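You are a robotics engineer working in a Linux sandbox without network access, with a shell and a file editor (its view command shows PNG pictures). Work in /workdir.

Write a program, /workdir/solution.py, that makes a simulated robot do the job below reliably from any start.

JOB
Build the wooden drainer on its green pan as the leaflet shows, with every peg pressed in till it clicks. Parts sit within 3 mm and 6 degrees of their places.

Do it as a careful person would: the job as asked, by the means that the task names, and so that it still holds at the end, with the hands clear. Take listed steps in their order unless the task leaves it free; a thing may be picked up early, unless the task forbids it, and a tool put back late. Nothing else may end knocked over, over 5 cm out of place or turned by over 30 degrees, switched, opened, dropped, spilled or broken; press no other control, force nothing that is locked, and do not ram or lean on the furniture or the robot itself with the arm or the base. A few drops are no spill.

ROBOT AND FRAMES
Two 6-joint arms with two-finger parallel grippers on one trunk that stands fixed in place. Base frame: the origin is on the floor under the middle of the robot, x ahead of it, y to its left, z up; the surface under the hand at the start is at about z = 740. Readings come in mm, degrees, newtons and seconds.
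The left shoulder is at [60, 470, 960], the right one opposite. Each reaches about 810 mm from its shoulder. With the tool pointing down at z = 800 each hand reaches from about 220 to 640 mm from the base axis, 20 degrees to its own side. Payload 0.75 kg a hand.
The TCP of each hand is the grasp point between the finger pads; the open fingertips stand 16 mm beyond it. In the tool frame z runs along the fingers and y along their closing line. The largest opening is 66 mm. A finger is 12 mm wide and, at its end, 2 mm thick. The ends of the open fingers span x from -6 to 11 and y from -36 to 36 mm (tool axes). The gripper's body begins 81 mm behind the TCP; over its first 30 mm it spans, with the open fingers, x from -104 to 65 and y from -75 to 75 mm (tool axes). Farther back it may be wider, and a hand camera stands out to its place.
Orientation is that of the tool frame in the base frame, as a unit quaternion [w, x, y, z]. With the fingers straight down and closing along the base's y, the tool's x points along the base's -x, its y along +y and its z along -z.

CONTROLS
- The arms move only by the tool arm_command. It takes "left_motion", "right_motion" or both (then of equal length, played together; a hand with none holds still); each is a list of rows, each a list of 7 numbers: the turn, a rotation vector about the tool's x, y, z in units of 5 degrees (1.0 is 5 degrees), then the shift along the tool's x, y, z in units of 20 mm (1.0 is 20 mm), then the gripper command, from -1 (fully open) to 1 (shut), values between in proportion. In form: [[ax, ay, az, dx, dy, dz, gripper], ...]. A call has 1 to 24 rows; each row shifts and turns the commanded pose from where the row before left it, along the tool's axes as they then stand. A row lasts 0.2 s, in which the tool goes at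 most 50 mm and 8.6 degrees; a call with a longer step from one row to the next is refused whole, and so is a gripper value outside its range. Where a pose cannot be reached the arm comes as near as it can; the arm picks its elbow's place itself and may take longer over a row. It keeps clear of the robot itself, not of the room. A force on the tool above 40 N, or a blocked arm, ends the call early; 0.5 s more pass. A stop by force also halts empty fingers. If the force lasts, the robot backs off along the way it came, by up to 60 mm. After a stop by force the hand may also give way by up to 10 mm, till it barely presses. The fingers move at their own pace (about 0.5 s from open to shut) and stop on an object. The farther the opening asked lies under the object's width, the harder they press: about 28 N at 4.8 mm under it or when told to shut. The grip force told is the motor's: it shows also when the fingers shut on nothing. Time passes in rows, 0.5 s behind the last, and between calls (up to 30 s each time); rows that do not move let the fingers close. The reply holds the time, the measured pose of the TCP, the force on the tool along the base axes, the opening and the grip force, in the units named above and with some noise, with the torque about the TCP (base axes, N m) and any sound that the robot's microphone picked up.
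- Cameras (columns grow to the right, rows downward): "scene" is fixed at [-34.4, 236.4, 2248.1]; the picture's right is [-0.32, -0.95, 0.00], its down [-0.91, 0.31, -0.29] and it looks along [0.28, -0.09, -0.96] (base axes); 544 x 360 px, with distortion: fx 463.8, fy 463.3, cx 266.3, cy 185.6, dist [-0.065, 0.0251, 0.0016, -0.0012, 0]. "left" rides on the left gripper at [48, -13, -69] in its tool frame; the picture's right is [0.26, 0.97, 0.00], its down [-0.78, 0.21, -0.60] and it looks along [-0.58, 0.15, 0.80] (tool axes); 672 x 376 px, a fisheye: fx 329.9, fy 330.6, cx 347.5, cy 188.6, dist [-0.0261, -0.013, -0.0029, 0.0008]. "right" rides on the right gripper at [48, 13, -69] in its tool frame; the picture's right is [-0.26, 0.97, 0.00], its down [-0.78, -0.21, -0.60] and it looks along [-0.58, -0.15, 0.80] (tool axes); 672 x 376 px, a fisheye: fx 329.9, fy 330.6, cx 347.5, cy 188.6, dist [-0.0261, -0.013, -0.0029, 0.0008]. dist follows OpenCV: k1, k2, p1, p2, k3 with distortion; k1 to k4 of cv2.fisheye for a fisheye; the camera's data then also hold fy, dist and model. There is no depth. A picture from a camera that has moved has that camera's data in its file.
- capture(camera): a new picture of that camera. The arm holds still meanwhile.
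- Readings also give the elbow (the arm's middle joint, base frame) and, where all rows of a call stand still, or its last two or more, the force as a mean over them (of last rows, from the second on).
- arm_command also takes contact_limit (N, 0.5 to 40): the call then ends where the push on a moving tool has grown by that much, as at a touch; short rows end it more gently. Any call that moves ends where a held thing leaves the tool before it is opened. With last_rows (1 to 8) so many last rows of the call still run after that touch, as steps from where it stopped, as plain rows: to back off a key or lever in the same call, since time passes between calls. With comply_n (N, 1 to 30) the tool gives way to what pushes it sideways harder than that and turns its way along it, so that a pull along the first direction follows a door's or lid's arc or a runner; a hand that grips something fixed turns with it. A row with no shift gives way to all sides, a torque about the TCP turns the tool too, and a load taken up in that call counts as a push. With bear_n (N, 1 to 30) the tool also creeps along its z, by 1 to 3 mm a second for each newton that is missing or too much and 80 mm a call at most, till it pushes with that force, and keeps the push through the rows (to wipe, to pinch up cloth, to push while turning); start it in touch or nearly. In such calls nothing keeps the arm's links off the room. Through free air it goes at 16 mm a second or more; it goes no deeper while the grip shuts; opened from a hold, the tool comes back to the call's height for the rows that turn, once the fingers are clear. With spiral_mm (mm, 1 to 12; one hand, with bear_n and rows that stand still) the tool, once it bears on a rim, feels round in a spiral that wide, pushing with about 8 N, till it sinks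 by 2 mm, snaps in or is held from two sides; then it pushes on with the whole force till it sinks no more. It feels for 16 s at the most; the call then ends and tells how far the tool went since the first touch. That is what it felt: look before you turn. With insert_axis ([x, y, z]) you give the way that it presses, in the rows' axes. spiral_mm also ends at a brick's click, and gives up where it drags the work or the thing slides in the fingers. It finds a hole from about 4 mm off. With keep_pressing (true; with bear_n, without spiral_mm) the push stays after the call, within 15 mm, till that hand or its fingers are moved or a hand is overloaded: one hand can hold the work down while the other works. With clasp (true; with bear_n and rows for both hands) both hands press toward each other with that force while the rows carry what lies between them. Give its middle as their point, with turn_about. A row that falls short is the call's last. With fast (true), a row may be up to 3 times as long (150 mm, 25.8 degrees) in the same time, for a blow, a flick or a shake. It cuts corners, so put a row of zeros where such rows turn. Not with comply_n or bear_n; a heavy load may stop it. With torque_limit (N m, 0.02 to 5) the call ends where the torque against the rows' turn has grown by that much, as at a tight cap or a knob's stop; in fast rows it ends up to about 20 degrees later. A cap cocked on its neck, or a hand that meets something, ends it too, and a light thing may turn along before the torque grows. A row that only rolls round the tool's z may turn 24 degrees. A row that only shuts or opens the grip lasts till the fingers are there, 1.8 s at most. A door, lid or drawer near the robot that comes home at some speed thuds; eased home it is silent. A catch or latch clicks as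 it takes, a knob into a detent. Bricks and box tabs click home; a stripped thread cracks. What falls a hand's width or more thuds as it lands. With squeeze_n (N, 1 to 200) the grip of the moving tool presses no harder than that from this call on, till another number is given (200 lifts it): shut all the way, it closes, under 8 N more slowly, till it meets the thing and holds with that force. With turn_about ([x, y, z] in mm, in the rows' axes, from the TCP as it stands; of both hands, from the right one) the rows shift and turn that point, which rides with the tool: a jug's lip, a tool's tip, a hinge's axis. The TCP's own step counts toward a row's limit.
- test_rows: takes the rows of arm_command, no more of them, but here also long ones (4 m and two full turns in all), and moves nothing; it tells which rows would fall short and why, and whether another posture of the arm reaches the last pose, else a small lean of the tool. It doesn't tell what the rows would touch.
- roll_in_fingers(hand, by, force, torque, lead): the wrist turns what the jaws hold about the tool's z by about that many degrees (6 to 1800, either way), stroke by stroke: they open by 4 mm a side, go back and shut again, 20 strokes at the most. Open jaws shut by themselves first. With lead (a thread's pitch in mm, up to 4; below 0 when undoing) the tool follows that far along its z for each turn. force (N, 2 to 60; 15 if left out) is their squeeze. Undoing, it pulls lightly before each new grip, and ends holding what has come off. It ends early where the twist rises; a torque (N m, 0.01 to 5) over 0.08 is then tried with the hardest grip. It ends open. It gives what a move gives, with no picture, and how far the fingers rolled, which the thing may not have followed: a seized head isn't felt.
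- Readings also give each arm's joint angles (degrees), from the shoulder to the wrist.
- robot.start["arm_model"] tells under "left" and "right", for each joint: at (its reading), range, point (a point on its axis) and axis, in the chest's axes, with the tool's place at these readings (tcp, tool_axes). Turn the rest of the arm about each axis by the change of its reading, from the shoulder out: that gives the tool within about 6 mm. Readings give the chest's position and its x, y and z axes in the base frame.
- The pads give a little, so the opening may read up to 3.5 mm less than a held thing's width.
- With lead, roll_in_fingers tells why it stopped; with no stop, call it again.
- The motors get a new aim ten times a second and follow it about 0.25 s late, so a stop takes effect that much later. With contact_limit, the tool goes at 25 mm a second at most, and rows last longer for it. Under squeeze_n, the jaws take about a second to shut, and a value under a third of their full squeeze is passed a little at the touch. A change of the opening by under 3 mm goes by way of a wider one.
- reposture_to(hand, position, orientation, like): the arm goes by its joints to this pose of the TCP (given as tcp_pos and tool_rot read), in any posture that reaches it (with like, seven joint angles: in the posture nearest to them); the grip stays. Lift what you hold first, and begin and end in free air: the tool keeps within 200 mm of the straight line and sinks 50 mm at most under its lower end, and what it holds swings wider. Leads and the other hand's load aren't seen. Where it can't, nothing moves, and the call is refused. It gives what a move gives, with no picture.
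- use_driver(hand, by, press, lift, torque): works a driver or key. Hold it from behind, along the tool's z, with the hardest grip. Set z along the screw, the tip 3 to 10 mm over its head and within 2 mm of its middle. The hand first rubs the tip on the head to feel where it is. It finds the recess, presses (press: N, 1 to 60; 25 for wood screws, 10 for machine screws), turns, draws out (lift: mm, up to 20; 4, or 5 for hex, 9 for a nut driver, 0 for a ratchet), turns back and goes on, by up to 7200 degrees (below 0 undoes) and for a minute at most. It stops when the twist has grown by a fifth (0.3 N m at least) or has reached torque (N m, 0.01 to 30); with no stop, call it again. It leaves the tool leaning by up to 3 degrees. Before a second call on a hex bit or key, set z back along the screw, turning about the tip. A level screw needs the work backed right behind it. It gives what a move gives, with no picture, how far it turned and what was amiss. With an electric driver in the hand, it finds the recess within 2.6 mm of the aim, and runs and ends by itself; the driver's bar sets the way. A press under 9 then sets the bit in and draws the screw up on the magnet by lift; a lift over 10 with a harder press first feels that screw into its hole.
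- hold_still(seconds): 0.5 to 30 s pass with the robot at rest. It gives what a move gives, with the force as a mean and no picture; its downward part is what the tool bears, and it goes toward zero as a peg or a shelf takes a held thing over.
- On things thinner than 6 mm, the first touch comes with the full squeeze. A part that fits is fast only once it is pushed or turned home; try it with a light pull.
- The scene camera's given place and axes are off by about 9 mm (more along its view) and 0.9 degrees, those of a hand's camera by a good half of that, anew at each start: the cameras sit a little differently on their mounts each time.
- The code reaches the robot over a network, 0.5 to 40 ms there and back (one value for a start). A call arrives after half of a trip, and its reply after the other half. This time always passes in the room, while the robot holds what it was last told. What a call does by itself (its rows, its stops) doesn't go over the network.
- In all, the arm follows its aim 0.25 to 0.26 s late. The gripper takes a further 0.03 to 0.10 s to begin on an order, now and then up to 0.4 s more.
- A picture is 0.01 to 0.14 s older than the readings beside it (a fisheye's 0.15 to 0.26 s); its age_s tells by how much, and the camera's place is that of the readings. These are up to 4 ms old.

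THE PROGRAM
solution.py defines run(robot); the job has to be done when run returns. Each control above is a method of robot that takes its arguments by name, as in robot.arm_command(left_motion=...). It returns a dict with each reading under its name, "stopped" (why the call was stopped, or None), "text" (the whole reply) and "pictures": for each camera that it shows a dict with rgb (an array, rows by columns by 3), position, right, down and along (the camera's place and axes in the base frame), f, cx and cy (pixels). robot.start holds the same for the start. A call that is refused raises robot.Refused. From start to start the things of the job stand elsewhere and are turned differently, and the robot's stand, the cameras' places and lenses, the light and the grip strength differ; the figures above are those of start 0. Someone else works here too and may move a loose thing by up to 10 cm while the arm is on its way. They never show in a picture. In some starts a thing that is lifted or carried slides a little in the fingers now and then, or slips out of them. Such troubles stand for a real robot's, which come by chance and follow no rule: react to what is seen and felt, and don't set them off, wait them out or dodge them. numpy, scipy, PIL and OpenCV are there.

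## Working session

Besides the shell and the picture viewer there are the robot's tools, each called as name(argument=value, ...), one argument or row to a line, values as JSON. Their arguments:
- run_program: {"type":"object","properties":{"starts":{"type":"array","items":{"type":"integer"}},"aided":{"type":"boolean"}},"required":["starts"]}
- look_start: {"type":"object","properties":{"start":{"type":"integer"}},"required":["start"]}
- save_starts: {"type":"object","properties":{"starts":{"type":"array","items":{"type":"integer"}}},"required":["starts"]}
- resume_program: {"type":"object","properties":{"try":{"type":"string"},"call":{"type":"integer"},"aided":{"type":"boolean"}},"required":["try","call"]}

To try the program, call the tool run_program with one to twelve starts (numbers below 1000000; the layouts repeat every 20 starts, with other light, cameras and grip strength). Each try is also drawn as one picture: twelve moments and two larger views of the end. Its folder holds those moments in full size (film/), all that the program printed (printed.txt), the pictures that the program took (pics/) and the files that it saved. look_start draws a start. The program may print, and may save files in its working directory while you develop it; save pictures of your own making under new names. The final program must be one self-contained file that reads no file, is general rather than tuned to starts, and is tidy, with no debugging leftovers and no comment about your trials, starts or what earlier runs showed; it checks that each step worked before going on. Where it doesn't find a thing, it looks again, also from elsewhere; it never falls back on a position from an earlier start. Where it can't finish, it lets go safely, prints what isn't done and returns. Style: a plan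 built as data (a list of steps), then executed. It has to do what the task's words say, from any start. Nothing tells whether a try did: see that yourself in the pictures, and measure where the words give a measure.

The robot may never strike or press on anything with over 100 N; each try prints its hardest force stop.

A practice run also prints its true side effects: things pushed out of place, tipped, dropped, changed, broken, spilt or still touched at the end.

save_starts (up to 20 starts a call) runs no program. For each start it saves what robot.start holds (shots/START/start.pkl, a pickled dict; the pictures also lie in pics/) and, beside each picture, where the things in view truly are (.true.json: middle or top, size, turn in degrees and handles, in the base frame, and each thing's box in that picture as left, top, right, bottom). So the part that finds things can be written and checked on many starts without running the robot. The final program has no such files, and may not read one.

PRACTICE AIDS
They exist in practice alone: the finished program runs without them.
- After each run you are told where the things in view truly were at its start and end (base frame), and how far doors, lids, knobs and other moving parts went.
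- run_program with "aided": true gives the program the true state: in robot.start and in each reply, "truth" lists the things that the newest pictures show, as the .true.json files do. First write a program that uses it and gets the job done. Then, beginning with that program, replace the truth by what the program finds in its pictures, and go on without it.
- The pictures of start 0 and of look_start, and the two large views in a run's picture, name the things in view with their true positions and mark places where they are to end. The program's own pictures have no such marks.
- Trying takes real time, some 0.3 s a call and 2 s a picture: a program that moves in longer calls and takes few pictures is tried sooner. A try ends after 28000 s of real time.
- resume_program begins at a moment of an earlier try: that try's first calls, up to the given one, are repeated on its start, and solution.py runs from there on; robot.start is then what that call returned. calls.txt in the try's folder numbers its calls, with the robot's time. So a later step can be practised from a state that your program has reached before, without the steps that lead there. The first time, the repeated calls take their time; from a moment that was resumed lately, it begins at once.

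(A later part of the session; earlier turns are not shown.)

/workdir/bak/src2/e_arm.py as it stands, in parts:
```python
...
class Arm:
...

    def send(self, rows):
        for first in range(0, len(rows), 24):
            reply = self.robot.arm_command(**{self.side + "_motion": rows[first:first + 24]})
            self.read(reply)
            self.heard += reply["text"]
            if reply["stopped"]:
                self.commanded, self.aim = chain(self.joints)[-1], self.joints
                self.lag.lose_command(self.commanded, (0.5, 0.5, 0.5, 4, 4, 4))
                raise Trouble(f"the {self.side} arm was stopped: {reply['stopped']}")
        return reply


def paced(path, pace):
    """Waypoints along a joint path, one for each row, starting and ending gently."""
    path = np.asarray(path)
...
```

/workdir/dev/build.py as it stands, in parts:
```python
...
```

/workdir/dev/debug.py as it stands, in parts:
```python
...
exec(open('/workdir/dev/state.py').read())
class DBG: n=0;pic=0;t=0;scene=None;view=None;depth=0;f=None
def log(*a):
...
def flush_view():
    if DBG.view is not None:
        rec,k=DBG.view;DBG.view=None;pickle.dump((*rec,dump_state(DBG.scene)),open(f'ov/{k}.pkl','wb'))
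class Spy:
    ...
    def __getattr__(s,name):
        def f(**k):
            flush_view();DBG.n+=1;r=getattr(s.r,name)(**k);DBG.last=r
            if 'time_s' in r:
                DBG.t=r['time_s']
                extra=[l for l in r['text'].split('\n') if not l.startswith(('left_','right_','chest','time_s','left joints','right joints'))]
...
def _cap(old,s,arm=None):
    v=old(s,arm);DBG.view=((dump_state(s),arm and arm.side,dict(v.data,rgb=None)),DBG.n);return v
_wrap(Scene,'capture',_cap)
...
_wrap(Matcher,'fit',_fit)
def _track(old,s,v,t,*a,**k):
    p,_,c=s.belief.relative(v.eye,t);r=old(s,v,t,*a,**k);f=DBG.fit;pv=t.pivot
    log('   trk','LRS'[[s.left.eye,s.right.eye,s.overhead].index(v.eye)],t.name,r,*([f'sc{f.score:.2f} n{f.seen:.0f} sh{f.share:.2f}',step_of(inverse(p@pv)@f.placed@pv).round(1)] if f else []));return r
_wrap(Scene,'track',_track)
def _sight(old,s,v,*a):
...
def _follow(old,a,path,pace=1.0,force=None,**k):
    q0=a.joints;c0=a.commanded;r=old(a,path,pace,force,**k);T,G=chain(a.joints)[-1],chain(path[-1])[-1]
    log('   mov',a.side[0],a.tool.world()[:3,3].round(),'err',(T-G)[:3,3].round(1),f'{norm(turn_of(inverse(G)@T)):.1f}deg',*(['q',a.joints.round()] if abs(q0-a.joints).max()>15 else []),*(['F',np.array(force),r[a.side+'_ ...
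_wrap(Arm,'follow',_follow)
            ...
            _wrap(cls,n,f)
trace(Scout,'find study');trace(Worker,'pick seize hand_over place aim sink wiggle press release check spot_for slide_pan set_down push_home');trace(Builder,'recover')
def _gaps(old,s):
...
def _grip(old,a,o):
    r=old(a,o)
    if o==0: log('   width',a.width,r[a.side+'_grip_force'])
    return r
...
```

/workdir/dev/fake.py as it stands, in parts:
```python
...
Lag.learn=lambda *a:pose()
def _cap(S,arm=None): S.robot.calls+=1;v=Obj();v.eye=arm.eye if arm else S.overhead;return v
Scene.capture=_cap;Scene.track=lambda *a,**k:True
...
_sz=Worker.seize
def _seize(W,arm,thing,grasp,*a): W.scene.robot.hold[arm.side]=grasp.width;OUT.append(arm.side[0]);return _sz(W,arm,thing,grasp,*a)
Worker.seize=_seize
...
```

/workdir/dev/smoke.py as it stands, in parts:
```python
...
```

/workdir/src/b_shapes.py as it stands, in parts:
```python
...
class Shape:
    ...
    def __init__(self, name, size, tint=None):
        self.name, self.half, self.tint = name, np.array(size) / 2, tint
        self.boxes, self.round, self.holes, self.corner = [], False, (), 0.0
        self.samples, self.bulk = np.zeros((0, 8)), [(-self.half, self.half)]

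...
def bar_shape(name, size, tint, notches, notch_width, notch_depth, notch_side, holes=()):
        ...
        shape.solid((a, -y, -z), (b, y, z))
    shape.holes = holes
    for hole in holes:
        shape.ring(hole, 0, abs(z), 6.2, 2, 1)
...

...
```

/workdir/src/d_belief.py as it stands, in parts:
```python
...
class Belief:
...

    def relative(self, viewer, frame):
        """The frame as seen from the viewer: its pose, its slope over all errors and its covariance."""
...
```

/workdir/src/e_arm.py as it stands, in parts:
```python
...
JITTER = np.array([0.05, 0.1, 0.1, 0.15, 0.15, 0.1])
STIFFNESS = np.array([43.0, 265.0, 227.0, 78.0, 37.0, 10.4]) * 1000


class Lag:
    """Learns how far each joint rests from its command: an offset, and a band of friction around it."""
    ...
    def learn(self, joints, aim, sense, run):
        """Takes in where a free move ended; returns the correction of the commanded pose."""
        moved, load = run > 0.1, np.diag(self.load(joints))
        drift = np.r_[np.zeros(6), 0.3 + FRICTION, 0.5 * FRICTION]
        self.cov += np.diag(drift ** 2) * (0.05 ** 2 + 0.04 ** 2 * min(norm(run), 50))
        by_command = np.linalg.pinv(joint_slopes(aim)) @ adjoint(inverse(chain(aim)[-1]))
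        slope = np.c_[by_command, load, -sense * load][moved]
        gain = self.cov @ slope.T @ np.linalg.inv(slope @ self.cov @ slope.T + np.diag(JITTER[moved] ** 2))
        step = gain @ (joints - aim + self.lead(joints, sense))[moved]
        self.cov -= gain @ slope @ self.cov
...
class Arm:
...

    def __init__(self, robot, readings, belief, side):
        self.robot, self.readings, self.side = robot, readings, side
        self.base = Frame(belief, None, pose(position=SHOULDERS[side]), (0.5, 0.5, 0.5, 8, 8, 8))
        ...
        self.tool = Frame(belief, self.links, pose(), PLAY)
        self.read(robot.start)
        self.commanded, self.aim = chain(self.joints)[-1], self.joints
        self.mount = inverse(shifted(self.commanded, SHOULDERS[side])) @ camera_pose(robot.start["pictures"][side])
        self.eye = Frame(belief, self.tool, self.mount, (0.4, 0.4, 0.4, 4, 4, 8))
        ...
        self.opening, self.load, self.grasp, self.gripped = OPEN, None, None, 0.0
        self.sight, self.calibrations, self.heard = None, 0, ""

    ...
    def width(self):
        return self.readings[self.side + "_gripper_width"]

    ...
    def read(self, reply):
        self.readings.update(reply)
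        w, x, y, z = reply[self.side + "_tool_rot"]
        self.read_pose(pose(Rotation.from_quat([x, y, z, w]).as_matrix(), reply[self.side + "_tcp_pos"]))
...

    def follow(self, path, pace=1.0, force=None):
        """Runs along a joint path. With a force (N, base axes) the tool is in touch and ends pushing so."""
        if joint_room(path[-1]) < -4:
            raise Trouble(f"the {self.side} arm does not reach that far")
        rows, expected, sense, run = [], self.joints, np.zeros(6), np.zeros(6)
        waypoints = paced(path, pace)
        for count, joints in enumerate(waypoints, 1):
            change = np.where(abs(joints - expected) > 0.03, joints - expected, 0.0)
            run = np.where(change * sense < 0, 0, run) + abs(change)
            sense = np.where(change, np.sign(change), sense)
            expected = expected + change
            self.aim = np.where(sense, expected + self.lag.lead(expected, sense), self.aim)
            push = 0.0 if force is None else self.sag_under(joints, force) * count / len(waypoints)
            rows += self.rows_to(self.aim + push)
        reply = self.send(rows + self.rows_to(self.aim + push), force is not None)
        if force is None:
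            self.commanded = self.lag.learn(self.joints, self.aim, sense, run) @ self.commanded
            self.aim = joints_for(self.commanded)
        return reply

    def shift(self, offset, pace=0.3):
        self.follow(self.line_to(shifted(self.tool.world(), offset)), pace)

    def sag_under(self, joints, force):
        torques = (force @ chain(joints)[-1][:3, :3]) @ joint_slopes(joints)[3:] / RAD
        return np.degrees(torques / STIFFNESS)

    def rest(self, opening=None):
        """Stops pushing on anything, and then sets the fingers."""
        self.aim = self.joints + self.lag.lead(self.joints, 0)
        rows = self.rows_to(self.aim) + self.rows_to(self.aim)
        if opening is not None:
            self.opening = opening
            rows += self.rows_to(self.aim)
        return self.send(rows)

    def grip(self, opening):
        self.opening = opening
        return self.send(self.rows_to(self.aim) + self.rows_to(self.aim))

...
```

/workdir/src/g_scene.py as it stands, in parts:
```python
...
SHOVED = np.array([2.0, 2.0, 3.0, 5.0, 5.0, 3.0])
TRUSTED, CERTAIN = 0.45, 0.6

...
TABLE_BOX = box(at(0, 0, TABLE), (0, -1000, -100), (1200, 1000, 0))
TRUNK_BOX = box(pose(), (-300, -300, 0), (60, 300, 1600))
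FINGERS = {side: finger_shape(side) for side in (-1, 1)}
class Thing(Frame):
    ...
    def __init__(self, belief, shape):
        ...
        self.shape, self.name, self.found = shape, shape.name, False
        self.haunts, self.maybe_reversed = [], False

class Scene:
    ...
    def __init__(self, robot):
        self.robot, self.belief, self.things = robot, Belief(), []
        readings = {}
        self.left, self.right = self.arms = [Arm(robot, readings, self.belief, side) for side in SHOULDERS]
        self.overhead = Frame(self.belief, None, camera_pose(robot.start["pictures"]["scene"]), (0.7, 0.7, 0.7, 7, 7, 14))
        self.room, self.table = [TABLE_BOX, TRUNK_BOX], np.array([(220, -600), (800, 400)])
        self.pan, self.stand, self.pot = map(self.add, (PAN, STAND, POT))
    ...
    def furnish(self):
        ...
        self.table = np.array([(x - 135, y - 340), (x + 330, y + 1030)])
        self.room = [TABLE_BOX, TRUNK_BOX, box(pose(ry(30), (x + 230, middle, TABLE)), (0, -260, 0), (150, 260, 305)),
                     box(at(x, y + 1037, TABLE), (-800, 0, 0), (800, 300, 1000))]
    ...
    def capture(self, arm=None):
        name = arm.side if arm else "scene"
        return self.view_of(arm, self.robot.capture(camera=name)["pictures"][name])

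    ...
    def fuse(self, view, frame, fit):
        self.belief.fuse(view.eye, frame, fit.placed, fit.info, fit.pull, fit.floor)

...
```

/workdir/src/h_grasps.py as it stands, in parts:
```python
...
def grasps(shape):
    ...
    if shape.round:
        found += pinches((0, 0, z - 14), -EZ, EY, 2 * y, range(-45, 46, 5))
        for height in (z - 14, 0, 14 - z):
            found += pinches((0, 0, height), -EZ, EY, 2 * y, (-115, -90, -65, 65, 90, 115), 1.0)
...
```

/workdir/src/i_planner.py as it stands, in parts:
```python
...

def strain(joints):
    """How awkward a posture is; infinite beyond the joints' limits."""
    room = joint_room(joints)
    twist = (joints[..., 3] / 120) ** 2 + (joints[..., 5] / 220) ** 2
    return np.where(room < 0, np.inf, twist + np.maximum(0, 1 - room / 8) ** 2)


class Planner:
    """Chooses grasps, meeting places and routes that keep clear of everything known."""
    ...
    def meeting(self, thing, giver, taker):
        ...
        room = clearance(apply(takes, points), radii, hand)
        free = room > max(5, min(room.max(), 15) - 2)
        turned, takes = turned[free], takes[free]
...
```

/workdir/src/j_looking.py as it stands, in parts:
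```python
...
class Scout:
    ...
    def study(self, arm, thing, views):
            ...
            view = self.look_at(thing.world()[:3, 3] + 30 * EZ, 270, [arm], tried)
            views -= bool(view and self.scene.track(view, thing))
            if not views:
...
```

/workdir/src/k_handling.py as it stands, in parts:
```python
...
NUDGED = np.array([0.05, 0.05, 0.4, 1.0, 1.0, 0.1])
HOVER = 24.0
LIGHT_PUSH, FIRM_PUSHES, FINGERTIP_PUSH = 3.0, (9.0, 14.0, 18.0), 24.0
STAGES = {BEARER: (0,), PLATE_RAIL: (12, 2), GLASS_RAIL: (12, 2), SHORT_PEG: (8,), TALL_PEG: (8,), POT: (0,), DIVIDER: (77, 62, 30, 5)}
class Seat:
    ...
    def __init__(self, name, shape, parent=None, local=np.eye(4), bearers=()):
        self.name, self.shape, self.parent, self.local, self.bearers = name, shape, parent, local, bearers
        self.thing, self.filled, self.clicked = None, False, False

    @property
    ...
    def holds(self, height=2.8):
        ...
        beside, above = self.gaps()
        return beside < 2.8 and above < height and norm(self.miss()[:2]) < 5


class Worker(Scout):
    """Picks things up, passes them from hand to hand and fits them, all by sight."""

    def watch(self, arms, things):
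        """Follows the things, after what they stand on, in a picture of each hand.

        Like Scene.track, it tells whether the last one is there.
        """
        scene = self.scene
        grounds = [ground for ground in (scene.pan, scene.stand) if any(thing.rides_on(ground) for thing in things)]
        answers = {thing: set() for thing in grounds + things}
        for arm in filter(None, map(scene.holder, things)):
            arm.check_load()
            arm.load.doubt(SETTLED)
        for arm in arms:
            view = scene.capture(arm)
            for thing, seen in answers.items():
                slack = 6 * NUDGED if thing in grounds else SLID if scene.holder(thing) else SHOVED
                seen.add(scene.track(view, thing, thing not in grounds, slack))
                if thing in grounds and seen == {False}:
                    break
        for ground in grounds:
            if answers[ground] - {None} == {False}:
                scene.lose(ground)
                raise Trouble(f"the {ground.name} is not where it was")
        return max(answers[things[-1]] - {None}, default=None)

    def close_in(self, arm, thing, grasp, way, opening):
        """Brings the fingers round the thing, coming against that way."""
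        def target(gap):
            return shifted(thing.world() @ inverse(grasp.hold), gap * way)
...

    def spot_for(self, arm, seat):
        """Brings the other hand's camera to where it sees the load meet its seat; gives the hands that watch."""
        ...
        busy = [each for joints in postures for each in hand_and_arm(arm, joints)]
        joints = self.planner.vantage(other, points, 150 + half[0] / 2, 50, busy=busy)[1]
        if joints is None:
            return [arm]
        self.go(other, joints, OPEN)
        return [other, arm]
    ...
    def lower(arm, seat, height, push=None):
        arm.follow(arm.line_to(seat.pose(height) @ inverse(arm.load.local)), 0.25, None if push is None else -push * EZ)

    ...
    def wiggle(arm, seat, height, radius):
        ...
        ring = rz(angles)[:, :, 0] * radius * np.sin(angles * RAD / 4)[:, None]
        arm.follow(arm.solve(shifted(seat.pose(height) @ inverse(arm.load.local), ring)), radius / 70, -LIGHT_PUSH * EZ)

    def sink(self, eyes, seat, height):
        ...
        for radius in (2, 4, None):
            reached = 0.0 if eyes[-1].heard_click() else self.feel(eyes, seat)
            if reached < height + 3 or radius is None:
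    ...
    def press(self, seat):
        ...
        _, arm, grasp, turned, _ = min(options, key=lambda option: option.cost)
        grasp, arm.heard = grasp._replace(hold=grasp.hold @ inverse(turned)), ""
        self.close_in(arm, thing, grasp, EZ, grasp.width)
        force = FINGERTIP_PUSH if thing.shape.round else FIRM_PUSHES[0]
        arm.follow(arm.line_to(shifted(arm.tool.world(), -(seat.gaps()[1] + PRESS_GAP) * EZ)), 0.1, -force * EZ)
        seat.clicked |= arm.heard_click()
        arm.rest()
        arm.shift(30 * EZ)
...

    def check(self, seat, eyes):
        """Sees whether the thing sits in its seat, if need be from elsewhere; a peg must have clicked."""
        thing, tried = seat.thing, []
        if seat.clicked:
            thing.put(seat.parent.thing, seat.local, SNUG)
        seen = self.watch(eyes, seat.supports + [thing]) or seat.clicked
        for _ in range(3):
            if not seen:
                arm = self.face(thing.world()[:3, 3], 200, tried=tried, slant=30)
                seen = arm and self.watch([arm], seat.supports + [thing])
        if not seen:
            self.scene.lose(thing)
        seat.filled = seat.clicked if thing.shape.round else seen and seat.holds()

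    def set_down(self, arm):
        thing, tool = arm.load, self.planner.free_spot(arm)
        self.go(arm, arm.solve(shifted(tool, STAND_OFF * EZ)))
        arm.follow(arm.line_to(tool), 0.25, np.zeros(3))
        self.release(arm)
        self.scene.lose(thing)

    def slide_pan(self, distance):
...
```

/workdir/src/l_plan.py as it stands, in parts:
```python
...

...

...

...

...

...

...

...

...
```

```bash
cd /workdir; cat > /tmp/e1.py <<'E'
exec(open('/workdir/dev/ed.py').read())
# ---- shapes
sub('b','self.boxes, self.round, self.holes, self.corner = [], False, (), 0.0','self.boxes, self.round, self.holes, self.repeats, self.corner = [], False, (), (), 0.0')
sub('b','    shape.holes = holes\n','    shape.holes, shape.repeats = holes, np.diff(holes or notches)[0] * np.array([-1, 1])\n')
# ---- belief
sub('d','''    def relative(self, viewer, frame):''','''    def state(self):
        return self.cov.copy(), [dict(vars(frame)) for frame in self.frames]

    def restore(self, state):
        self.cov = state[0].copy()
        for frame, values in zip(self.frames, state[1]):
            vars(frame).update(values)

    def relative(self, viewer, frame):''')
# ---- arm
sub('e','''class Lag:''','''class Body:
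    """The robot's controls, with the newest readings and whether a click was heard."""

    def __init__(self, robot):
        self.robot, self.readings, self.heard_click = robot, dict(robot.start), False

    def call(self, control, **arguments):
        reply = getattr(self.robot, control)(**arguments)
        self.readings.update(reply)
        self.heard_click |= any(sound in reply["text"] for sound in ("snap", "click"))
        return reply


class Lag:''')
sub('e','''        moved, load = run > 0.1, np.diag(self.load(joints))
''','''        moved, load = run > 0.1, np.diag(self.load(joints))
        surprise = (joints - aim + self.lead(joints, sense))[moved]
        if abs(surprise).max(initial=0) > 3:
            self.lose_command(chain(aim)[-1], (5, 5, 5, 30, 30, 30))
''')
sub('e','step = gain @ (joints - aim + self.lead(joints, sense))[moved]','step = gain @ surprise')
sub('e','''    def __init__(self, robot, readings, belief, side):
        self.robot, self.readings, self.side = robot, readings, side''','''    def __init__(self, body, belief, side):
        self.body, self.side = body, side''')
sub('e','''        self.read(robot.start)
        self.commanded, self.aim = chain(self.joints)[-1], self.joints''','''        self.read(body.readings)
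        self.commanded, self.aim, self.force = chain(self.joints)[-1], self.joints, NO_FORCE''')
sub('e','camera_pose(robot.start["pictures"][side])','camera_pose(body.robot.start["pictures"][side])')
sub('e','self.sight, self.calibrations, self.heard = None, 0, ""','self.sight, self.calibrations = None, 0')
sub('e','return self.readings[self.side','return self.body.readings[self.side')
sub('e','''        self.readings.update(reply)
        w, x''','''        w, x''')
redef('e','heard_click','')
sub('e','''STIFFNESS = ''','''NO_FORCE = np.zeros(3)
STIFFNESS = ''')
redef('e','follow','''
    def follow(self, path, pace=1.0, force=None):
        """Runs along a joint path. With a force (N, base axes) the tool is in touch and ends pushing so.

        Without one, a stop is a trouble, and the arm first goes a little way back.
        """
        free = force is None
        if free and joint_room(path[-1]) < min(-4, joint_room(self.joints) - 1):
            raise Trouble(f"the {self.side} arm does not reach that far")
        rows, expected, sense, run = [], self.joints, np.zeros(6), np.zeros(6)
        waypoints = paced(path, pace)
        forces = np.linspace(*((NO_FORCE, NO_FORCE) if free else (self.force, force)), len(waypoints) + 1)[1:]
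        for joints, self.force in zip(waypoints, forces):
            change = np.where(abs(joints - expected) > 0.03, joints - expected, 0.0)
            run = np.where(change * sense < 0, 0, run) + abs(change)
            sense = np.where(change, np.sign(change), sense)
            expected = expected + change
            self.aim = np.where(sense, expected + self.lag.lead(expected, sense), self.aim)
            rows += self.rows_to(self.aim + self.sag(joints))
        stop = self.send(rows + self.rows_to(self.aim + self.sag(path[-1])))
        if stop and free:
            reached = norm(path - self.joints).argmin()
            self.follow(np.vstack([self.joints, path[reached::-1][:5]]), 0.3, NO_FORCE)
            raise Trouble(f"the {self.side} arm was {stop}")
        if free:
            self.commanded = self.lag.learn(self.joints, self.aim, sense, run) @ self.commanded
            self.aim = joints_for(self.commanded)
''')
redef('e','sag_under','''
    def sag(self, joints):
        """How far the joints give way under the force with which the tool is to push."""
        torques = (self.force @ chain(joints)[-1][:3, :3]) @ joint_slopes(joints)[3:] / RAD
        return np.degrees(torques / STIFFNESS)
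''')
redef('e','rest','''
    def rest(self, opening=None):
        """Stops pushing on anything, and then sets the fingers."""
        self.aim, self.force = self.joints + self.lag.lead(self.joints, 0), NO_FORCE
        rows = self.rows_to(self.aim) + self.rows_to(self.aim)
        if opening is not None:
            self.opening = opening
            rows += self.rows_to(self.aim)
        self.send(rows)
''')
sub('e','        return self.send(self.rows_to(self.aim) + self.rows_to(self.aim))','        self.send(self.rows_to(self.aim) + self.rows_to(self.aim))')
redef('e','send','''
    def send(self, rows):
        """Plays the rows; gives the reason if they ended early."""
        stop = None
        while rows and not stop:
            reply, rows = self.body.call("arm_command", **{self.side + "_motion": rows[:24]}), rows[24:]
            self.read(reply)
            stop = reply["stopped"] or ("out of reach" if "out of reach" in reply["text"] else None)
        if stop:
            self.commanded, self.aim, self.force = chain(self.joints)[-1], self.joints, NO_FORCE
            self.lag.lose_command(self.commanded, (0.5, 0.5, 0.5, 4, 4, 4))
        self.check_load()
        return stop
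''')
# ---- scene
sub('g','''TRUNK_BOX = box(pose(), (-300, -300, 0), (60, 300, 1600))''','''TRUNK_BOXES = [box(pose(), (-300, -300, 0), (60, 300, 1600)), box(pose(), (0, -300, 0), (100, 300, 970))]''')
sub('g','[TABLE_BOX, TRUNK_BOX], np','[TABLE_BOX, *TRUNK_BOXES], np')
sub('g','[TABLE_BOX, TRUNK_BOX, box(','[TABLE_BOX, *TRUNK_BOXES, box(')
sub('g','TRUSTED, CERTAIN = 0.45, 0.6','TRUSTED, CERTAIN, CLEAR = 0.45, 0.6, 0.75')
sub('g','self.haunts, self.maybe_reversed = [], False','self.haunts, self.maybe_reversed, self.seated = [], False, False')
sub('g','''        self.robot, self.belief, self.things = robot, Belief(), []
        readings = {}
        self.left, self.right = self.arms = [Arm(robot, readings, self.belief, side) for side in SHOULDERS]''','''        self.body, self.belief, self.things = Body(robot), Belief(), []
        self.left, self.right = self.arms = [Arm(self.body, self.belief, side) for side in SHOULDERS]''')
sub('g','self.robot.capture(camera=name)','self.body.call("capture", camera=name)')
sub('g','''        self.belief.fuse(view.eye, frame, fit.placed, fit.info, fit.pull, fit.floor)''','''        distrust = 1 + (max(0, CERTAIN + 0.05 - fit.score) / 0.07) ** 2
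        self.belief.fuse(view.eye, frame, fit.placed, fit.info, fit.pull, distrust * fit.floor)''')
redef('g','track','''
    def measure(self, views, thing, alone):
        """Fits the thing where it is expected in each view, and takes in the good fits; gives the scores that count."""
        scores = []
        for view in views:
            placed, _, cov = self.belief.relative(view.eye, thing)
            fit = self.matcher(view, thing, alone).fit(placed, 1.5 * cov + np.diag((SNUG / 2) ** 2))
            if fit and fit.seen > 12 and (fit.score > TRUSTED or fit.share > 0.3):
                scores.append((fit.score, np.sqrt(min(fit.seen, 100))))
                if fit.score > TRUSTED:
                    self.fuse(view, thing, fit)
        return np.reshape(scores, (-1, 2)).T

    def track(self, views, thing, alone=False, slack=None):
        """Follows the thing in the views. True if it is there, False if not, None if that cannot be seen.

        With slack, it may have moved by about that step or be mistaken by one of its repeats.
        That is believed only where the views, taken together, then fit clearly better.
        """
        before = self.belief.state()
        scores, weights = self.measure(views, thing, alone)
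        if not len(scores):
            return None
        merit, best = np.average(scores, 0, weights), scores.max()
        if slack is not None and merit < (CLEAR if thing.shape in ENTRY else CERTAIN):
            to_beat, enough, kept = max(merit + 0.09, (merit + CLEAR) / 2), 0.84 * weights.sum(), self.belief.state()
            for repeat, first in itertools.product((0, *thing.shape.repeats[:2 * int(merit < CERTAIN + 0.05)]), range(len(views))):
                self.belief.restore(before)
                thing.relabel(at(repeat, 0, 0))
                thing.doubt(slack)
                scores, weights = self.measure(views[first:] + views[:first], thing, alone)
                if weights.sum() > enough and np.average(scores, 0, weights) > to_beat + 0.03 * bool(repeat):
                    to_beat, best, kept = np.average(scores, 0, weights), scores.max(), self.belief.state()
            self.belief.restore(kept)
        return bool(best > TRUSTED)
''')
# ---- grasps, planner
sub('h','''        found += pinches((0, 0, z - 14), -EZ, EY, 2 * y, range(-45, 46, 5))
''','''        for tilt in range(-45, 46, 5):
            end_on_to_camera = min(5, (max(0, tilt - 3) / 9) ** 2)
            found += pinches((0, 0, z - 14), -EZ, EY, 2 * y, (tilt,), end_on_to_camera)
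''')
redef('i','strain','''
def strain(joints):
    """How awkward a posture is; infinite beyond the joints' limits."""
    room = joint_room(joints)
    twist = (joints[..., 3] / 120) ** 2 + (joints[..., 5] / 220) ** 2
    stretch = np.maximum(0, (52 - joints[..., 2]) / 12) ** 2
    return np.where(room < 0, np.inf, twist + stretch + np.maximum(0, 1 - room / 8) ** 2)
''')
sub('i','free = room > max(5, min(room.max(), 15) - 2)','free = room > max(5 - min(self.setbacks, 3), min(room.max(), 15) - 2)')
sub('j','self.scene.track(view, thing))','self.scene.track([view], thing))')
# ---- handling
sub('k','''HOVER = 24.0''','''SEATED = np.array([1.0, 0.2, 0.7, 1.5, 1.5, 0.3])
HOVER = 24.0''')
sub('k','''LIGHT_PUSH, FIRM_PUSHES, FINGERTIP_PUSH = 3.0, (9.0, 14.0, 18.0), 24.0''','''LIGHT_PUSH, SLIDING_PUSH, FIRM_PUSHES, FINGERTIP_PUSH = 3.0, 6.0, (9.0, 12.0, 15.0), 24.0''')
sub('k','''        return beside < 2.8 and above < height and norm(self.miss()[:2]) < 5
''','''        return beside < 2.8 and above < height and norm(self.miss()[:2]) < 5

    def tool_pose(self, arm, height):
        """The tool's pose that has the thing's underside so high over the seat, and as true as the arm can hold it."""
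        foot, lean = at(0, 0, -self.shape.half[2]), self.miss() * (1, 1, 1, 0, 0, 0)
        tools = self.pose(height) @ foot @ stepped(np.outer((0, 0.3, 0.6, 1), lean)) @ inverse(self.thing.local @ foot)
        return tools[np.minimum(joint_room(arm.solve(tools)), 0).argmax()]

    def close(self):
        """From now on the thing is known to sit here."""
        self.thing.seated = True
        self.thing.belief.fuse(self.parent.thing, self.thing, self.local, np.diag(SEATED ** -2), np.zeros(6), np.zeros((6, 6)))
''')
sub('k','''        self.thing, self.filled, self.clicked = None, False, False
''','''        self.thing, self.clicked = None, False

    @property
    def filled(self):
        return self.thing is not None and self.thing.seated
''')
redef('k','watch','''
    def watch(self, arms, things):
        """Follows the things, after what they stand on, in a picture of each hand.

        Like Scene.track, it tells whether the last one is there.
        """
        scene, seen = self.scene, None
        for arm in filter(None, map(scene.holder, things)):
            arm.check_load()
            arm.load.doubt(SETTLED)
        views = [scene.capture(arm) for arm in arms]
        grounds = [ground for ground in (scene.pan, scene.stand) if any(thing.rides_on(ground) for thing in things)]
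        for ground in grounds:
            seen = scene.track(views, ground, slack=6 * NUDGED)
            if seen is False:
                scene.lose(ground)
                raise Trouble(f"the {ground.name} is not where it was")
        for thing in things:
            if thing not in grounds:
                seen = scene.track(views, thing, True, None if thing.seated else SLID if scene.holder(thing) else SHOVED)
        return seen

    def listen(self, seat):
        """Tells whether the seat's peg has clicked."""
        seat.clicked |= self.scene.body.heard_click and seat.shape.round
        return seat.clicked
''')
sub('k','def spot_for(self, arm, seat):','def spot_for(self, arm, seat, tried):')
sub('k','''        joints = self.planner.vantage(other, points, 150 + half[0] / 2, 50, busy=busy)[1]
        if joints is None:
            return [arm]
''','''        _, joints, ray = self.planner.vantage(other, points, 150 + half[0] / 2, 50, tried, busy)
        if joints is None:
            return [arm]
        tried.append(ray)
''')
sub('k','arm.follow(arm.line_to(seat.pose(height) @ inverse(arm.load.local)), 0.25,','arm.follow(arm.line_to(seat.tool_pose(arm, height)), 0.25,')
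sub('k','shifted(seat.pose(height) @ inverse(arm.load.local), ring)','shifted(seat.tool_pose(arm, height), ring)')
sub('k','0.0 if eyes[-1].heard_click() else','0.0 if self.listen(seat) else')
redef('k','push_home','')
redef('k','place','''
    def push_home(self, eyes, seat, tried):
        """Pushes the peg till it clicks; tells whether it has, or is seen from a second side to be well in."""
        arm = eyes[-1]
        for push in FIRM_PUSHES:
            if not self.listen(seat):
                self.lower(arm, seat, 0, push)
            if self.listen(seat):
                return True
            self.wiggle(arm, seat, max(0, self.feel(eyes, seat) - 2), 2)
        arm.rest()
        eyes[:] = self.spot_for(arm, seat, tried)
        arm.load.doubt(SLID / 3)
        self.feel(eyes, seat)
        return self.listen(seat) or seat.holds(HOLE_DEPTH - 5)

    def place(self, arm, seat, option):
        thing, entry, tried = arm.load, ENTRY[seat.shape], []
        thing.relabel(inverse(option.turned))
        thing.haunts = [(seat.parent.thing, seat.local)]
        self.go(arm, arm.solve(seat.pose(entry + HOVER) @ inverse(thing.local)))
        self.scene.body.heard_click = False
        for _ in range(3):
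            thing.doubt(GRIPPED / 2)
            eyes = self.spot_for(arm, seat, tried)
            self.aim(eyes, seat, entry + 2.5)
            sunk = all(self.sink(eyes, seat, max(height, arm.grasp.drop)) for height in STAGES[seat.shape])
            if sunk and (not seat.shape.round or self.push_home(eyes, seat, tried)):
                break
            arm.rest()
            arm.shift((entry + 12 - seat.gaps()[1]) * EZ, 0.15)
        else:
            raise Trouble(f"the {thing.name} does not go in")
        if thing.maybe_reversed and not seat.clicked:
            arm.shift((entry + 12) * EZ, 0.15)
            thing.maybe_reversed = False
            thing.relabel(pose(rx(180)))
            raise Trouble(f"the {thing.name} does not click this way up")
        self.release(arm, seat.parent.thing)
        thing.local = thing.local @ at(0, 0, -arm.grasp.drop)
        self.check(seat, eyes)
''')
sub('k','''        grasp, arm.heard = grasp._replace(hold=grasp.hold @ inverse(turned)), ""
''','''        grasp, self.scene.body.heard_click = grasp._replace(hold=grasp.hold @ inverse(turned)), False
''')
sub('k','''        seat.clicked |= arm.heard_click()
''','''        self.listen(seat)
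''')
redef('k','check','''
    def check(self, seat, eyes):
        """Sees whether the thing sits in its seat, if need be from elsewhere; a peg must have clicked."""
        thing, tried = seat.thing, []
        if self.listen(seat):
            thing.put(seat.parent.thing, seat.local, SNUG)
            seat.close()
        seen = self.watch(eyes, seat.supports + [thing])
        for _ in range(3):
            if not seat.filled and not (seen and (seat.holds() or tried)):
                arm = self.face(thing.world()[:3, 3], 200, tried=tried, slant=35)
                seen = arm and self.watch([arm], seat.supports + [thing])
        if seen and not seat.shape.round and seat.holds():
            seat.close()
        elif not seen and not seat.filled:
            self.scene.lose(thing)
''')
redef('k','set_down','''
    def set_down(self, arm):
        thing, tool = arm.load, self.planner.free_spot(arm)
        self.go(arm, arm.solve(shifted(tool, STAND_OFF * EZ)))
        arm.follow(arm.line_to(tool), 0.25, -LIGHT_PUSH * EZ)
        self.release(arm)
        if not self.watch([arm], [thing]):
            self.scene.lose(thing)
''')
sub('k','''        arm.follow(arm.line_to(wall @ at(stroke, 0, 0) @ touch), 0.12, np.zeros(3))
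        pan.local = shifted(pan.local, distance * wall[:3, 0])
        pan.doubt(8 * NUDGED)''','''        for way in (0, stroke):
            arm.follow(arm.line_to(wall @ at(way, 0, -1.5) @ touch), 0.12, -SLIDING_PUSH * EZ)
        pan.local = shifted(pan.local, distance * wall[:3, 0])
        pan.doubt(8 * NUDGED)''')
sub('k','''        self.study(arm, pan, 2)
        return (inverse(wall) @ self.planner.near_wall())[0, 3]''','''        self.study(arm, pan, 2)''')
sub('k','by its near wall; gives how far it went.','by its near wall.')
# ---- plan
sub('l','EASY_REACH = 610.0','EASY_REACH = 590.0')
sub('l','''        self.drawn = 0.0
''','''        self.seats, self.pan_place = leaflet_seats(scene.pan), None
''')
sub('l','''        pulls = np.arange(0, self.planner.room_to_draw() + 1, 5)
''','''        self.find([self.scene.pan])
        if self.pan_place is None:
            self.pan_place = self.planner.near_wall()[:3, 3]
        pulls = np.arange(0, self.planner.room_to_draw() + 1, 5)
''')
sub('l','self.drawn -= self.slide_pan(-pull)','self.slide_pan(-pull)')
redef('l','restore_pan','''
    def restore_pan(self):
        self.find([self.scene.pan])
        for _ in range(3):
            way_back = apply(inverse(self.planner.near_wall()), self.pan_place)[0]
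            if way_back < 25:
                return
            self.slide_pan(way_back)
        raise Trouble("the pan is not back in its place")
''')
sub('l','def choose(self, seat, seats):','def choose(self, seat):')
sub('l','for other in seats)]','for other in self.seats)]')
sub('l','''    def fit(self, seat, seats):
        seat.thing = seat.thing or self.choose(seat, seats)''','''    def fit(self, seat):
        seat.thing = seat.thing or self.choose(seat)''')
redef('l','review','''
    def review(self):
        """Looks over the finished drainer from several sides, till each part has been seen in its seat."""
        unseen, tried = self.seats, []
        for _ in range(5):
            view = self.look_at(self.scene.pan.world()[:3, 3] + 50 * EZ, 280, tried=tried)
            if view and self.scene.track([view], self.scene.pan, slack=6 * NUDGED):
                unseen = [seat for seat in unseen if not (self.scene.track([view], seat.thing, True) and seat.holds())]
            if not unseen:
                return
        raise Trouble("not seen in place: " + ", ".join(seat.name for seat in unseen))
''')
redef('l','recover','''
    def recover(self):
        """Notes what has slipped out, leaves a peg in its hole and draws the hands back.

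        A load that keeps giving trouble is put down, to be taken up afresh.
        """
        for arm in self.scene.arms:
            if arm.slipped():
                thing, arm.load = arm.load, None
                thing.put(None, thing.world(), ANYHOW)
                self.scene.lose(thing)
        for arm, seat in itertools.product(self.scene.arms, self.seats):
            if arm.load and arm.load is seat.thing and seat.shape.round and seat.holds(HOLE_DEPTH - 5):
                self.listen(seat)
                self.release(arm, seat.parent.thing)
        for arm in sorted(self.scene.arms, key=lambda arm: arm.load is not None):
            arm.rest(None if arm.load else min(OPEN, max(arm.opening, arm.width + 10 * (arm.opening < arm.width + 1))))
            path = self.planner.way_out(arm)
            if path is not None:
                arm.follow(path, 0.25)
            if arm.load and self.planner.setbacks == ATTEMPTS - 3:
                self.set_down(arm)
''')
sub('l','self.scene.robot.Refused','self.scene.body.robot.Refused')
sub('l','''    seats = leaflet_seats(scene.pan)
    plan = [''','''    plan = [''')
sub('l','''    for seat in seats:
        if seat.shape in (BEARER''','''    for seat in builder.seats:
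        if seat.shape in (BEARER''')
sub('l','builder.fit, (seat, seats))','builder.fit, (seat,))')
sub('l','builder.review, (seats,))','builder.review)')
# ---- dev
D='/workdir/dev/debug.py'
sub(D,'''    if DBG.view is not None:
        rec,k=DBG.view;DBG.view=None;pickle.dump((*rec,dump_state(DBG.scene)),open(f'ov/{k}.pkl','wb'))''','''    while DBG.view:
        rec,k=DBG.view.pop();pickle.dump((*rec,dump_state(DBG.scene)),open(f'ov/{k}.pkl','wb'))''')
sub(D,'view=None;depth','view=[];fits=[];depth')
sub(D,'flush_view();DBG.n+=1;',"(name=='capture' or flush_view());DBG.n+=1;")
sub(D,"DBG.view=((dump_state(s),arm and arm.side,dict(v.data,rgb=None)),DBG.n);return v","DBG.view.append(((dump_state(s),arm and arm.side,dict(v.data,rgb=None)),DBG.n));return v")
s=open(D).read();a=s.index('def _track');b=s.index("_wrap(Scene,'track'")
s=s[:a]+'''def _measure(old,s,v,t,al): r=old(s,v,t,al);DBG.fits.append((r,t.local));return r
_wrap(Scene,'measure',_measure)
def _track(old,s,v,t,*a,**k):
    l0,pv=t.local,t.pivot;DBG.fits=[];r=old(s,v,t,*a,**k);sc=lambda f:'/'.join(f'{100*x:.0f}' for x in f[0][0])
    jump=[f for f in DBG.fits[1:] if f[1] is t.local]
    if v: log('   trk',''.join('LRS'[[s.left.eye,s.right.eye,s.overhead].index(x.eye)] for x in v),t.name,r,'sc'+sc(DBG.fits[0]),*(['JUMP',sc(jump[0])] if jump else []),step_of(inverse(l0@pv)@t.local@pv).round(1))
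    return r
'''+s[b:]
s=s.replace("r[a.side+'_contact_force']","a.body.readings[a.side+'_contact_force']").replace("r[a.side+'_grip_force']","a.body.readings[a.side+'_grip_force']")
s=s.replace("            if 'time_s' in r:\n","            if name=='capture' and 'heard' in r['text']: log('  say',r['text'][:300])\n            if 'time_s' in r:\n")
open(D,'w').write(s)
E
python /tmp/e1.py; grep -n "def wrap" -A3 src/a_geometry.py; grep -n "robot" dev/state.py dev/lib.py dev/smoke.py | head -20; sed -i 's/S\.robot\./S.body.robot./g; s/scene\.robot\./scene.body.robot./g' dev/fake.py
```

```text
31:def wrap(angle, period=360.0):
32-    return (angle + period / 2) % period - period / 2
33-
34-
dev/state.py:3:    def enc(o): return {k:(('F',F.index(v)) if isinstance(v,Frame) else ('G',*v) if isinstance(v,Grasp) else v) for k,v in vars(o).items() if k not in('belief','robot','shape','lag','heard','sight','readings','haunts')}
```

```bash
cd /workdir; export OMP_NUM_THREADS=1 OPENBLAS_NUM_THREADS=1; cat dev/state.py; cat dev/smoke.py; python - <<'E'
exec(open('/workdir/dev/ed.py').read())
redef('a','wrap','')
E
grep -n "wrap(" dev/*.py | grep -v _wrap | cut -c1-60 | head
```

```text
def dump_state(S):
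    F=S.belief.frames
    def enc(o): return {k:(('F',F.index(v)) if isinstance(v,Frame) else ('G',*v) if isinstance(v,Grasp) else v) for k,v in vars(o).items() if k not in('belief','robot','shape','lag','heard','sight','readings','haunts')}
    return dict(cov=S.belief.cov[np.triu_indices(len(S.belief.cov))],frames=[enc(f) for f in F],arms=[dict(enc(a),width=a.width) for a in S.arms],lags=[enc(a.lag) for a in S.arms])
def load_state(S,d):
    F=S.belief.frames;c=d['cov']
    if c.ndim==1: c=np.zeros_like(S.belief.cov);c[np.triu_indices(len(c))]=d['cov'];c=c+np.triu(c,1).T
    S.belief.cov=c.copy()
    for o,e in zip(F+S.arms+[a.lag for a in S.arms],d['frames']+d['arms']+d['lags']):
        for k,v in e.items():
            if k=='width': o.readings[o.side+'_gripper_width']=v
            else: setattr(o,k,F[v[1]] if type(v) is tuple and v[:1]==('F',) else Grasp(*v[1:]) if type(v) is tuple and v[:1]==('G',) else v)
# runs solution.py for some calls against pictures of an old run
__name__='x';exec(open('/workdir/dev/fake.py').read());import runpy
class R(Fake):
    def capture(s,camera):
        s.calls+=1
        if s.calls>14: raise KeyboardInterrupt('smoke ok')
        p=dict(s.start['pictures'][camera])
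        if camera!='scene':
            c=s.T[camera]@inverse(s.T0[camera])@camera_pose(p);p.update(right=c[:3,0],down=c[:3,1],along=c[:3,2],position=c[:3,3])
        return {'pictures':{camera:p}}
r=R(10);r.T0=dict(r.T);os.chdir('/tmp');runpy.run_path('/workdir/solution.py')['run'](r)
dev/det0.py:18:                d=min((norm(W[:2,3]-c[:2])+2*
dev/det1.py:9:            d=min((norm(W[:2,3]-c[:2])+2*abs(w
dev/det2.py:14:            d=min((norm(W[:2,3]-c[:2])+2*abs(
```

```bash
cd /workdir; export OMP_NUM_THREADS=1 OPENBLAS_NUM_THREADS=1; sed -i "s/'readings','haunts'/'readings','body','haunts'/; s/o.readings\[/o.body.readings[/" dev/state.py; sed -i "s/return {'pictures':{camera:p}}/return {'pictures':{camera:p},'text':''}/" dev/smoke.py; echo "def wrap(a,p=360.): return (a+p/2)%p-p/2" >> dev/lib.py; python dev/build.py debug; python dev/lint.py; python dev/smoke.py 2>&1 | tail -3; python - <<'E'
import pickle
d=pickle.load(open('/workdir/data/tour10_left.pkl','rb'));print({k:(v if k=='text' else 0) for k,v in d[0][2].items()})
E
timeout 550 python dev/fake.py 4 6 11 14 2 17 1 9
```

```text
2302 lines
unused []
attrs? {'arm'}
KeyboardInterrupt: smoke ok

calls 17 sim 36s real 4s cpu 5s
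{'stopped': 0, 'text': 'time_s: 0.0\nleft_tcp_pos: [289.6, -3.6, 998.7]\nleft_tool_rot: [-0.003, 0.0, 1.0, 0.007]\nleft_contact_force: [0.4, 0.8, -0.9]\nleft_wrist_torque: [0.01, -0.02, 0.01]\nleft_gripper_width: 65.9\nleft_grip_force: 0.0\nleft_joint angles: [64.1, 38.1, 0.0, 44.3, 0.0, 98.4, 64.1]\nleft_elbow: [160.0, 259.8, 1157.8]\nright_tcp_pos: [411.7, -398.5, 1009.6]\nright_tool_rot: [-0.005, -0.001, 1.0, 0.0]\nright_contact_force: [0.9, -0.5, 0.3]\nright_wrist_torque: [-0.02, 0.01, 0.01]\nright_gripper_width: 66.1\nright_grip_force: 0.0\nright_joint angles: [11.4, 1.1, 0.0, 98.4, 0.1, 81.1, 11.2]\nright_elbow: [123.2, -456.5, 1260.6]\nchest position: [-0.0, -0.1, 959.9]\nchest axes: [[1.0, 0.0, 0.0], [0.0, 1.0, 0.0], [0.0, 0.0, 1.0]]', 'time_s': 0, 'left_tcp_pos': 0, 'left_tool_rot': 0, 'left_contact_force': 0, 'left_wrist_torque': 0, 'left_gripper_width': 0, 'left_grip_force': 0, 'left_joint angles': 0, 'left_elbow': 0, 'right_tcp_pos': 0, 'right_tool_rot': 0, 'right_contact_force': 0, 'right_wrist_torque': 0, 'right_gripper_width': 0, 'right_grip_force': 0, 'right_joint angles': 0, 'right_elbow': 0, 'chest position': 0, 'chest axes': 0, 'truth': 0, 'pictures': 0, 'arm_model': 0}
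4 cpu30 t902 c694 room0 l16 slide-80 lr16 l24 l24 l8 rlrl25 r35 r25 rlrl10 r30 r20 r15 r10 r25 r20 r15 r5 r0 r16 r24 slide80 
6 cpu37 t1018 c795 room3 l0 l0 l0 l0 l0 rlrl0 rlrl10 r25 l35 rlrl5 r35 r25 r15 rlrl0 rlrl5 r25 r20 r10 r0 r0 
11 cpu33 t1113 c871 room4 l0 l16 l0 l8 l0 rlrl5 rlrl15 r35 rlrl0 rlrl0 rlrl0 r30 r25 rlrl0 rlrl0 r30 r20 r15 r16 r16 
14 cpu34 t976 c747 room2 slide-70 l0 lr8 l0 l16 l0 rlrl5 rlrl20 r30 rlrl0 r35 r25 r20 r15 r30 r25 r15 r10 r5 r24 r16 slide70 
2 cpu37 t1316 c994 room1 slide-60 l8 l0 l0 l0 l8 r10 r25 rlrl0 r25 rlrl5 rlrl0 rlrl5 rlrl5 r25 r35 rlrl10 rlrl5 rlrl0 rl8 rlrl0 slide60 
17 cpu34 t1179 c908 room3 slide-105 l0 lr16 l0 l8 l0 rlrl5 rlrl15 r35 rlrl0 rlrl0 rlrl0 r30 r25 rlrl0 rlrl0 r30 r20 r15 r16 r24 slide105 
1 cpu37 t860 c692 room1 slide-40 l0 l24 l0 l8 lr8 rlrl5 r35 r20 rlrl0 r30 r20 r15 r10 r25 r20 r10 r5 r0 r0 r0 slide40 
9 cpu33 t847 c680 room2 slide-90 l0 l16 l0 l8 l8 rlrl0 r35 r20 rlrl0 r30 r20 r15 r5 r30 r20 r15 r5 r0 r0 r0 slide90 
```

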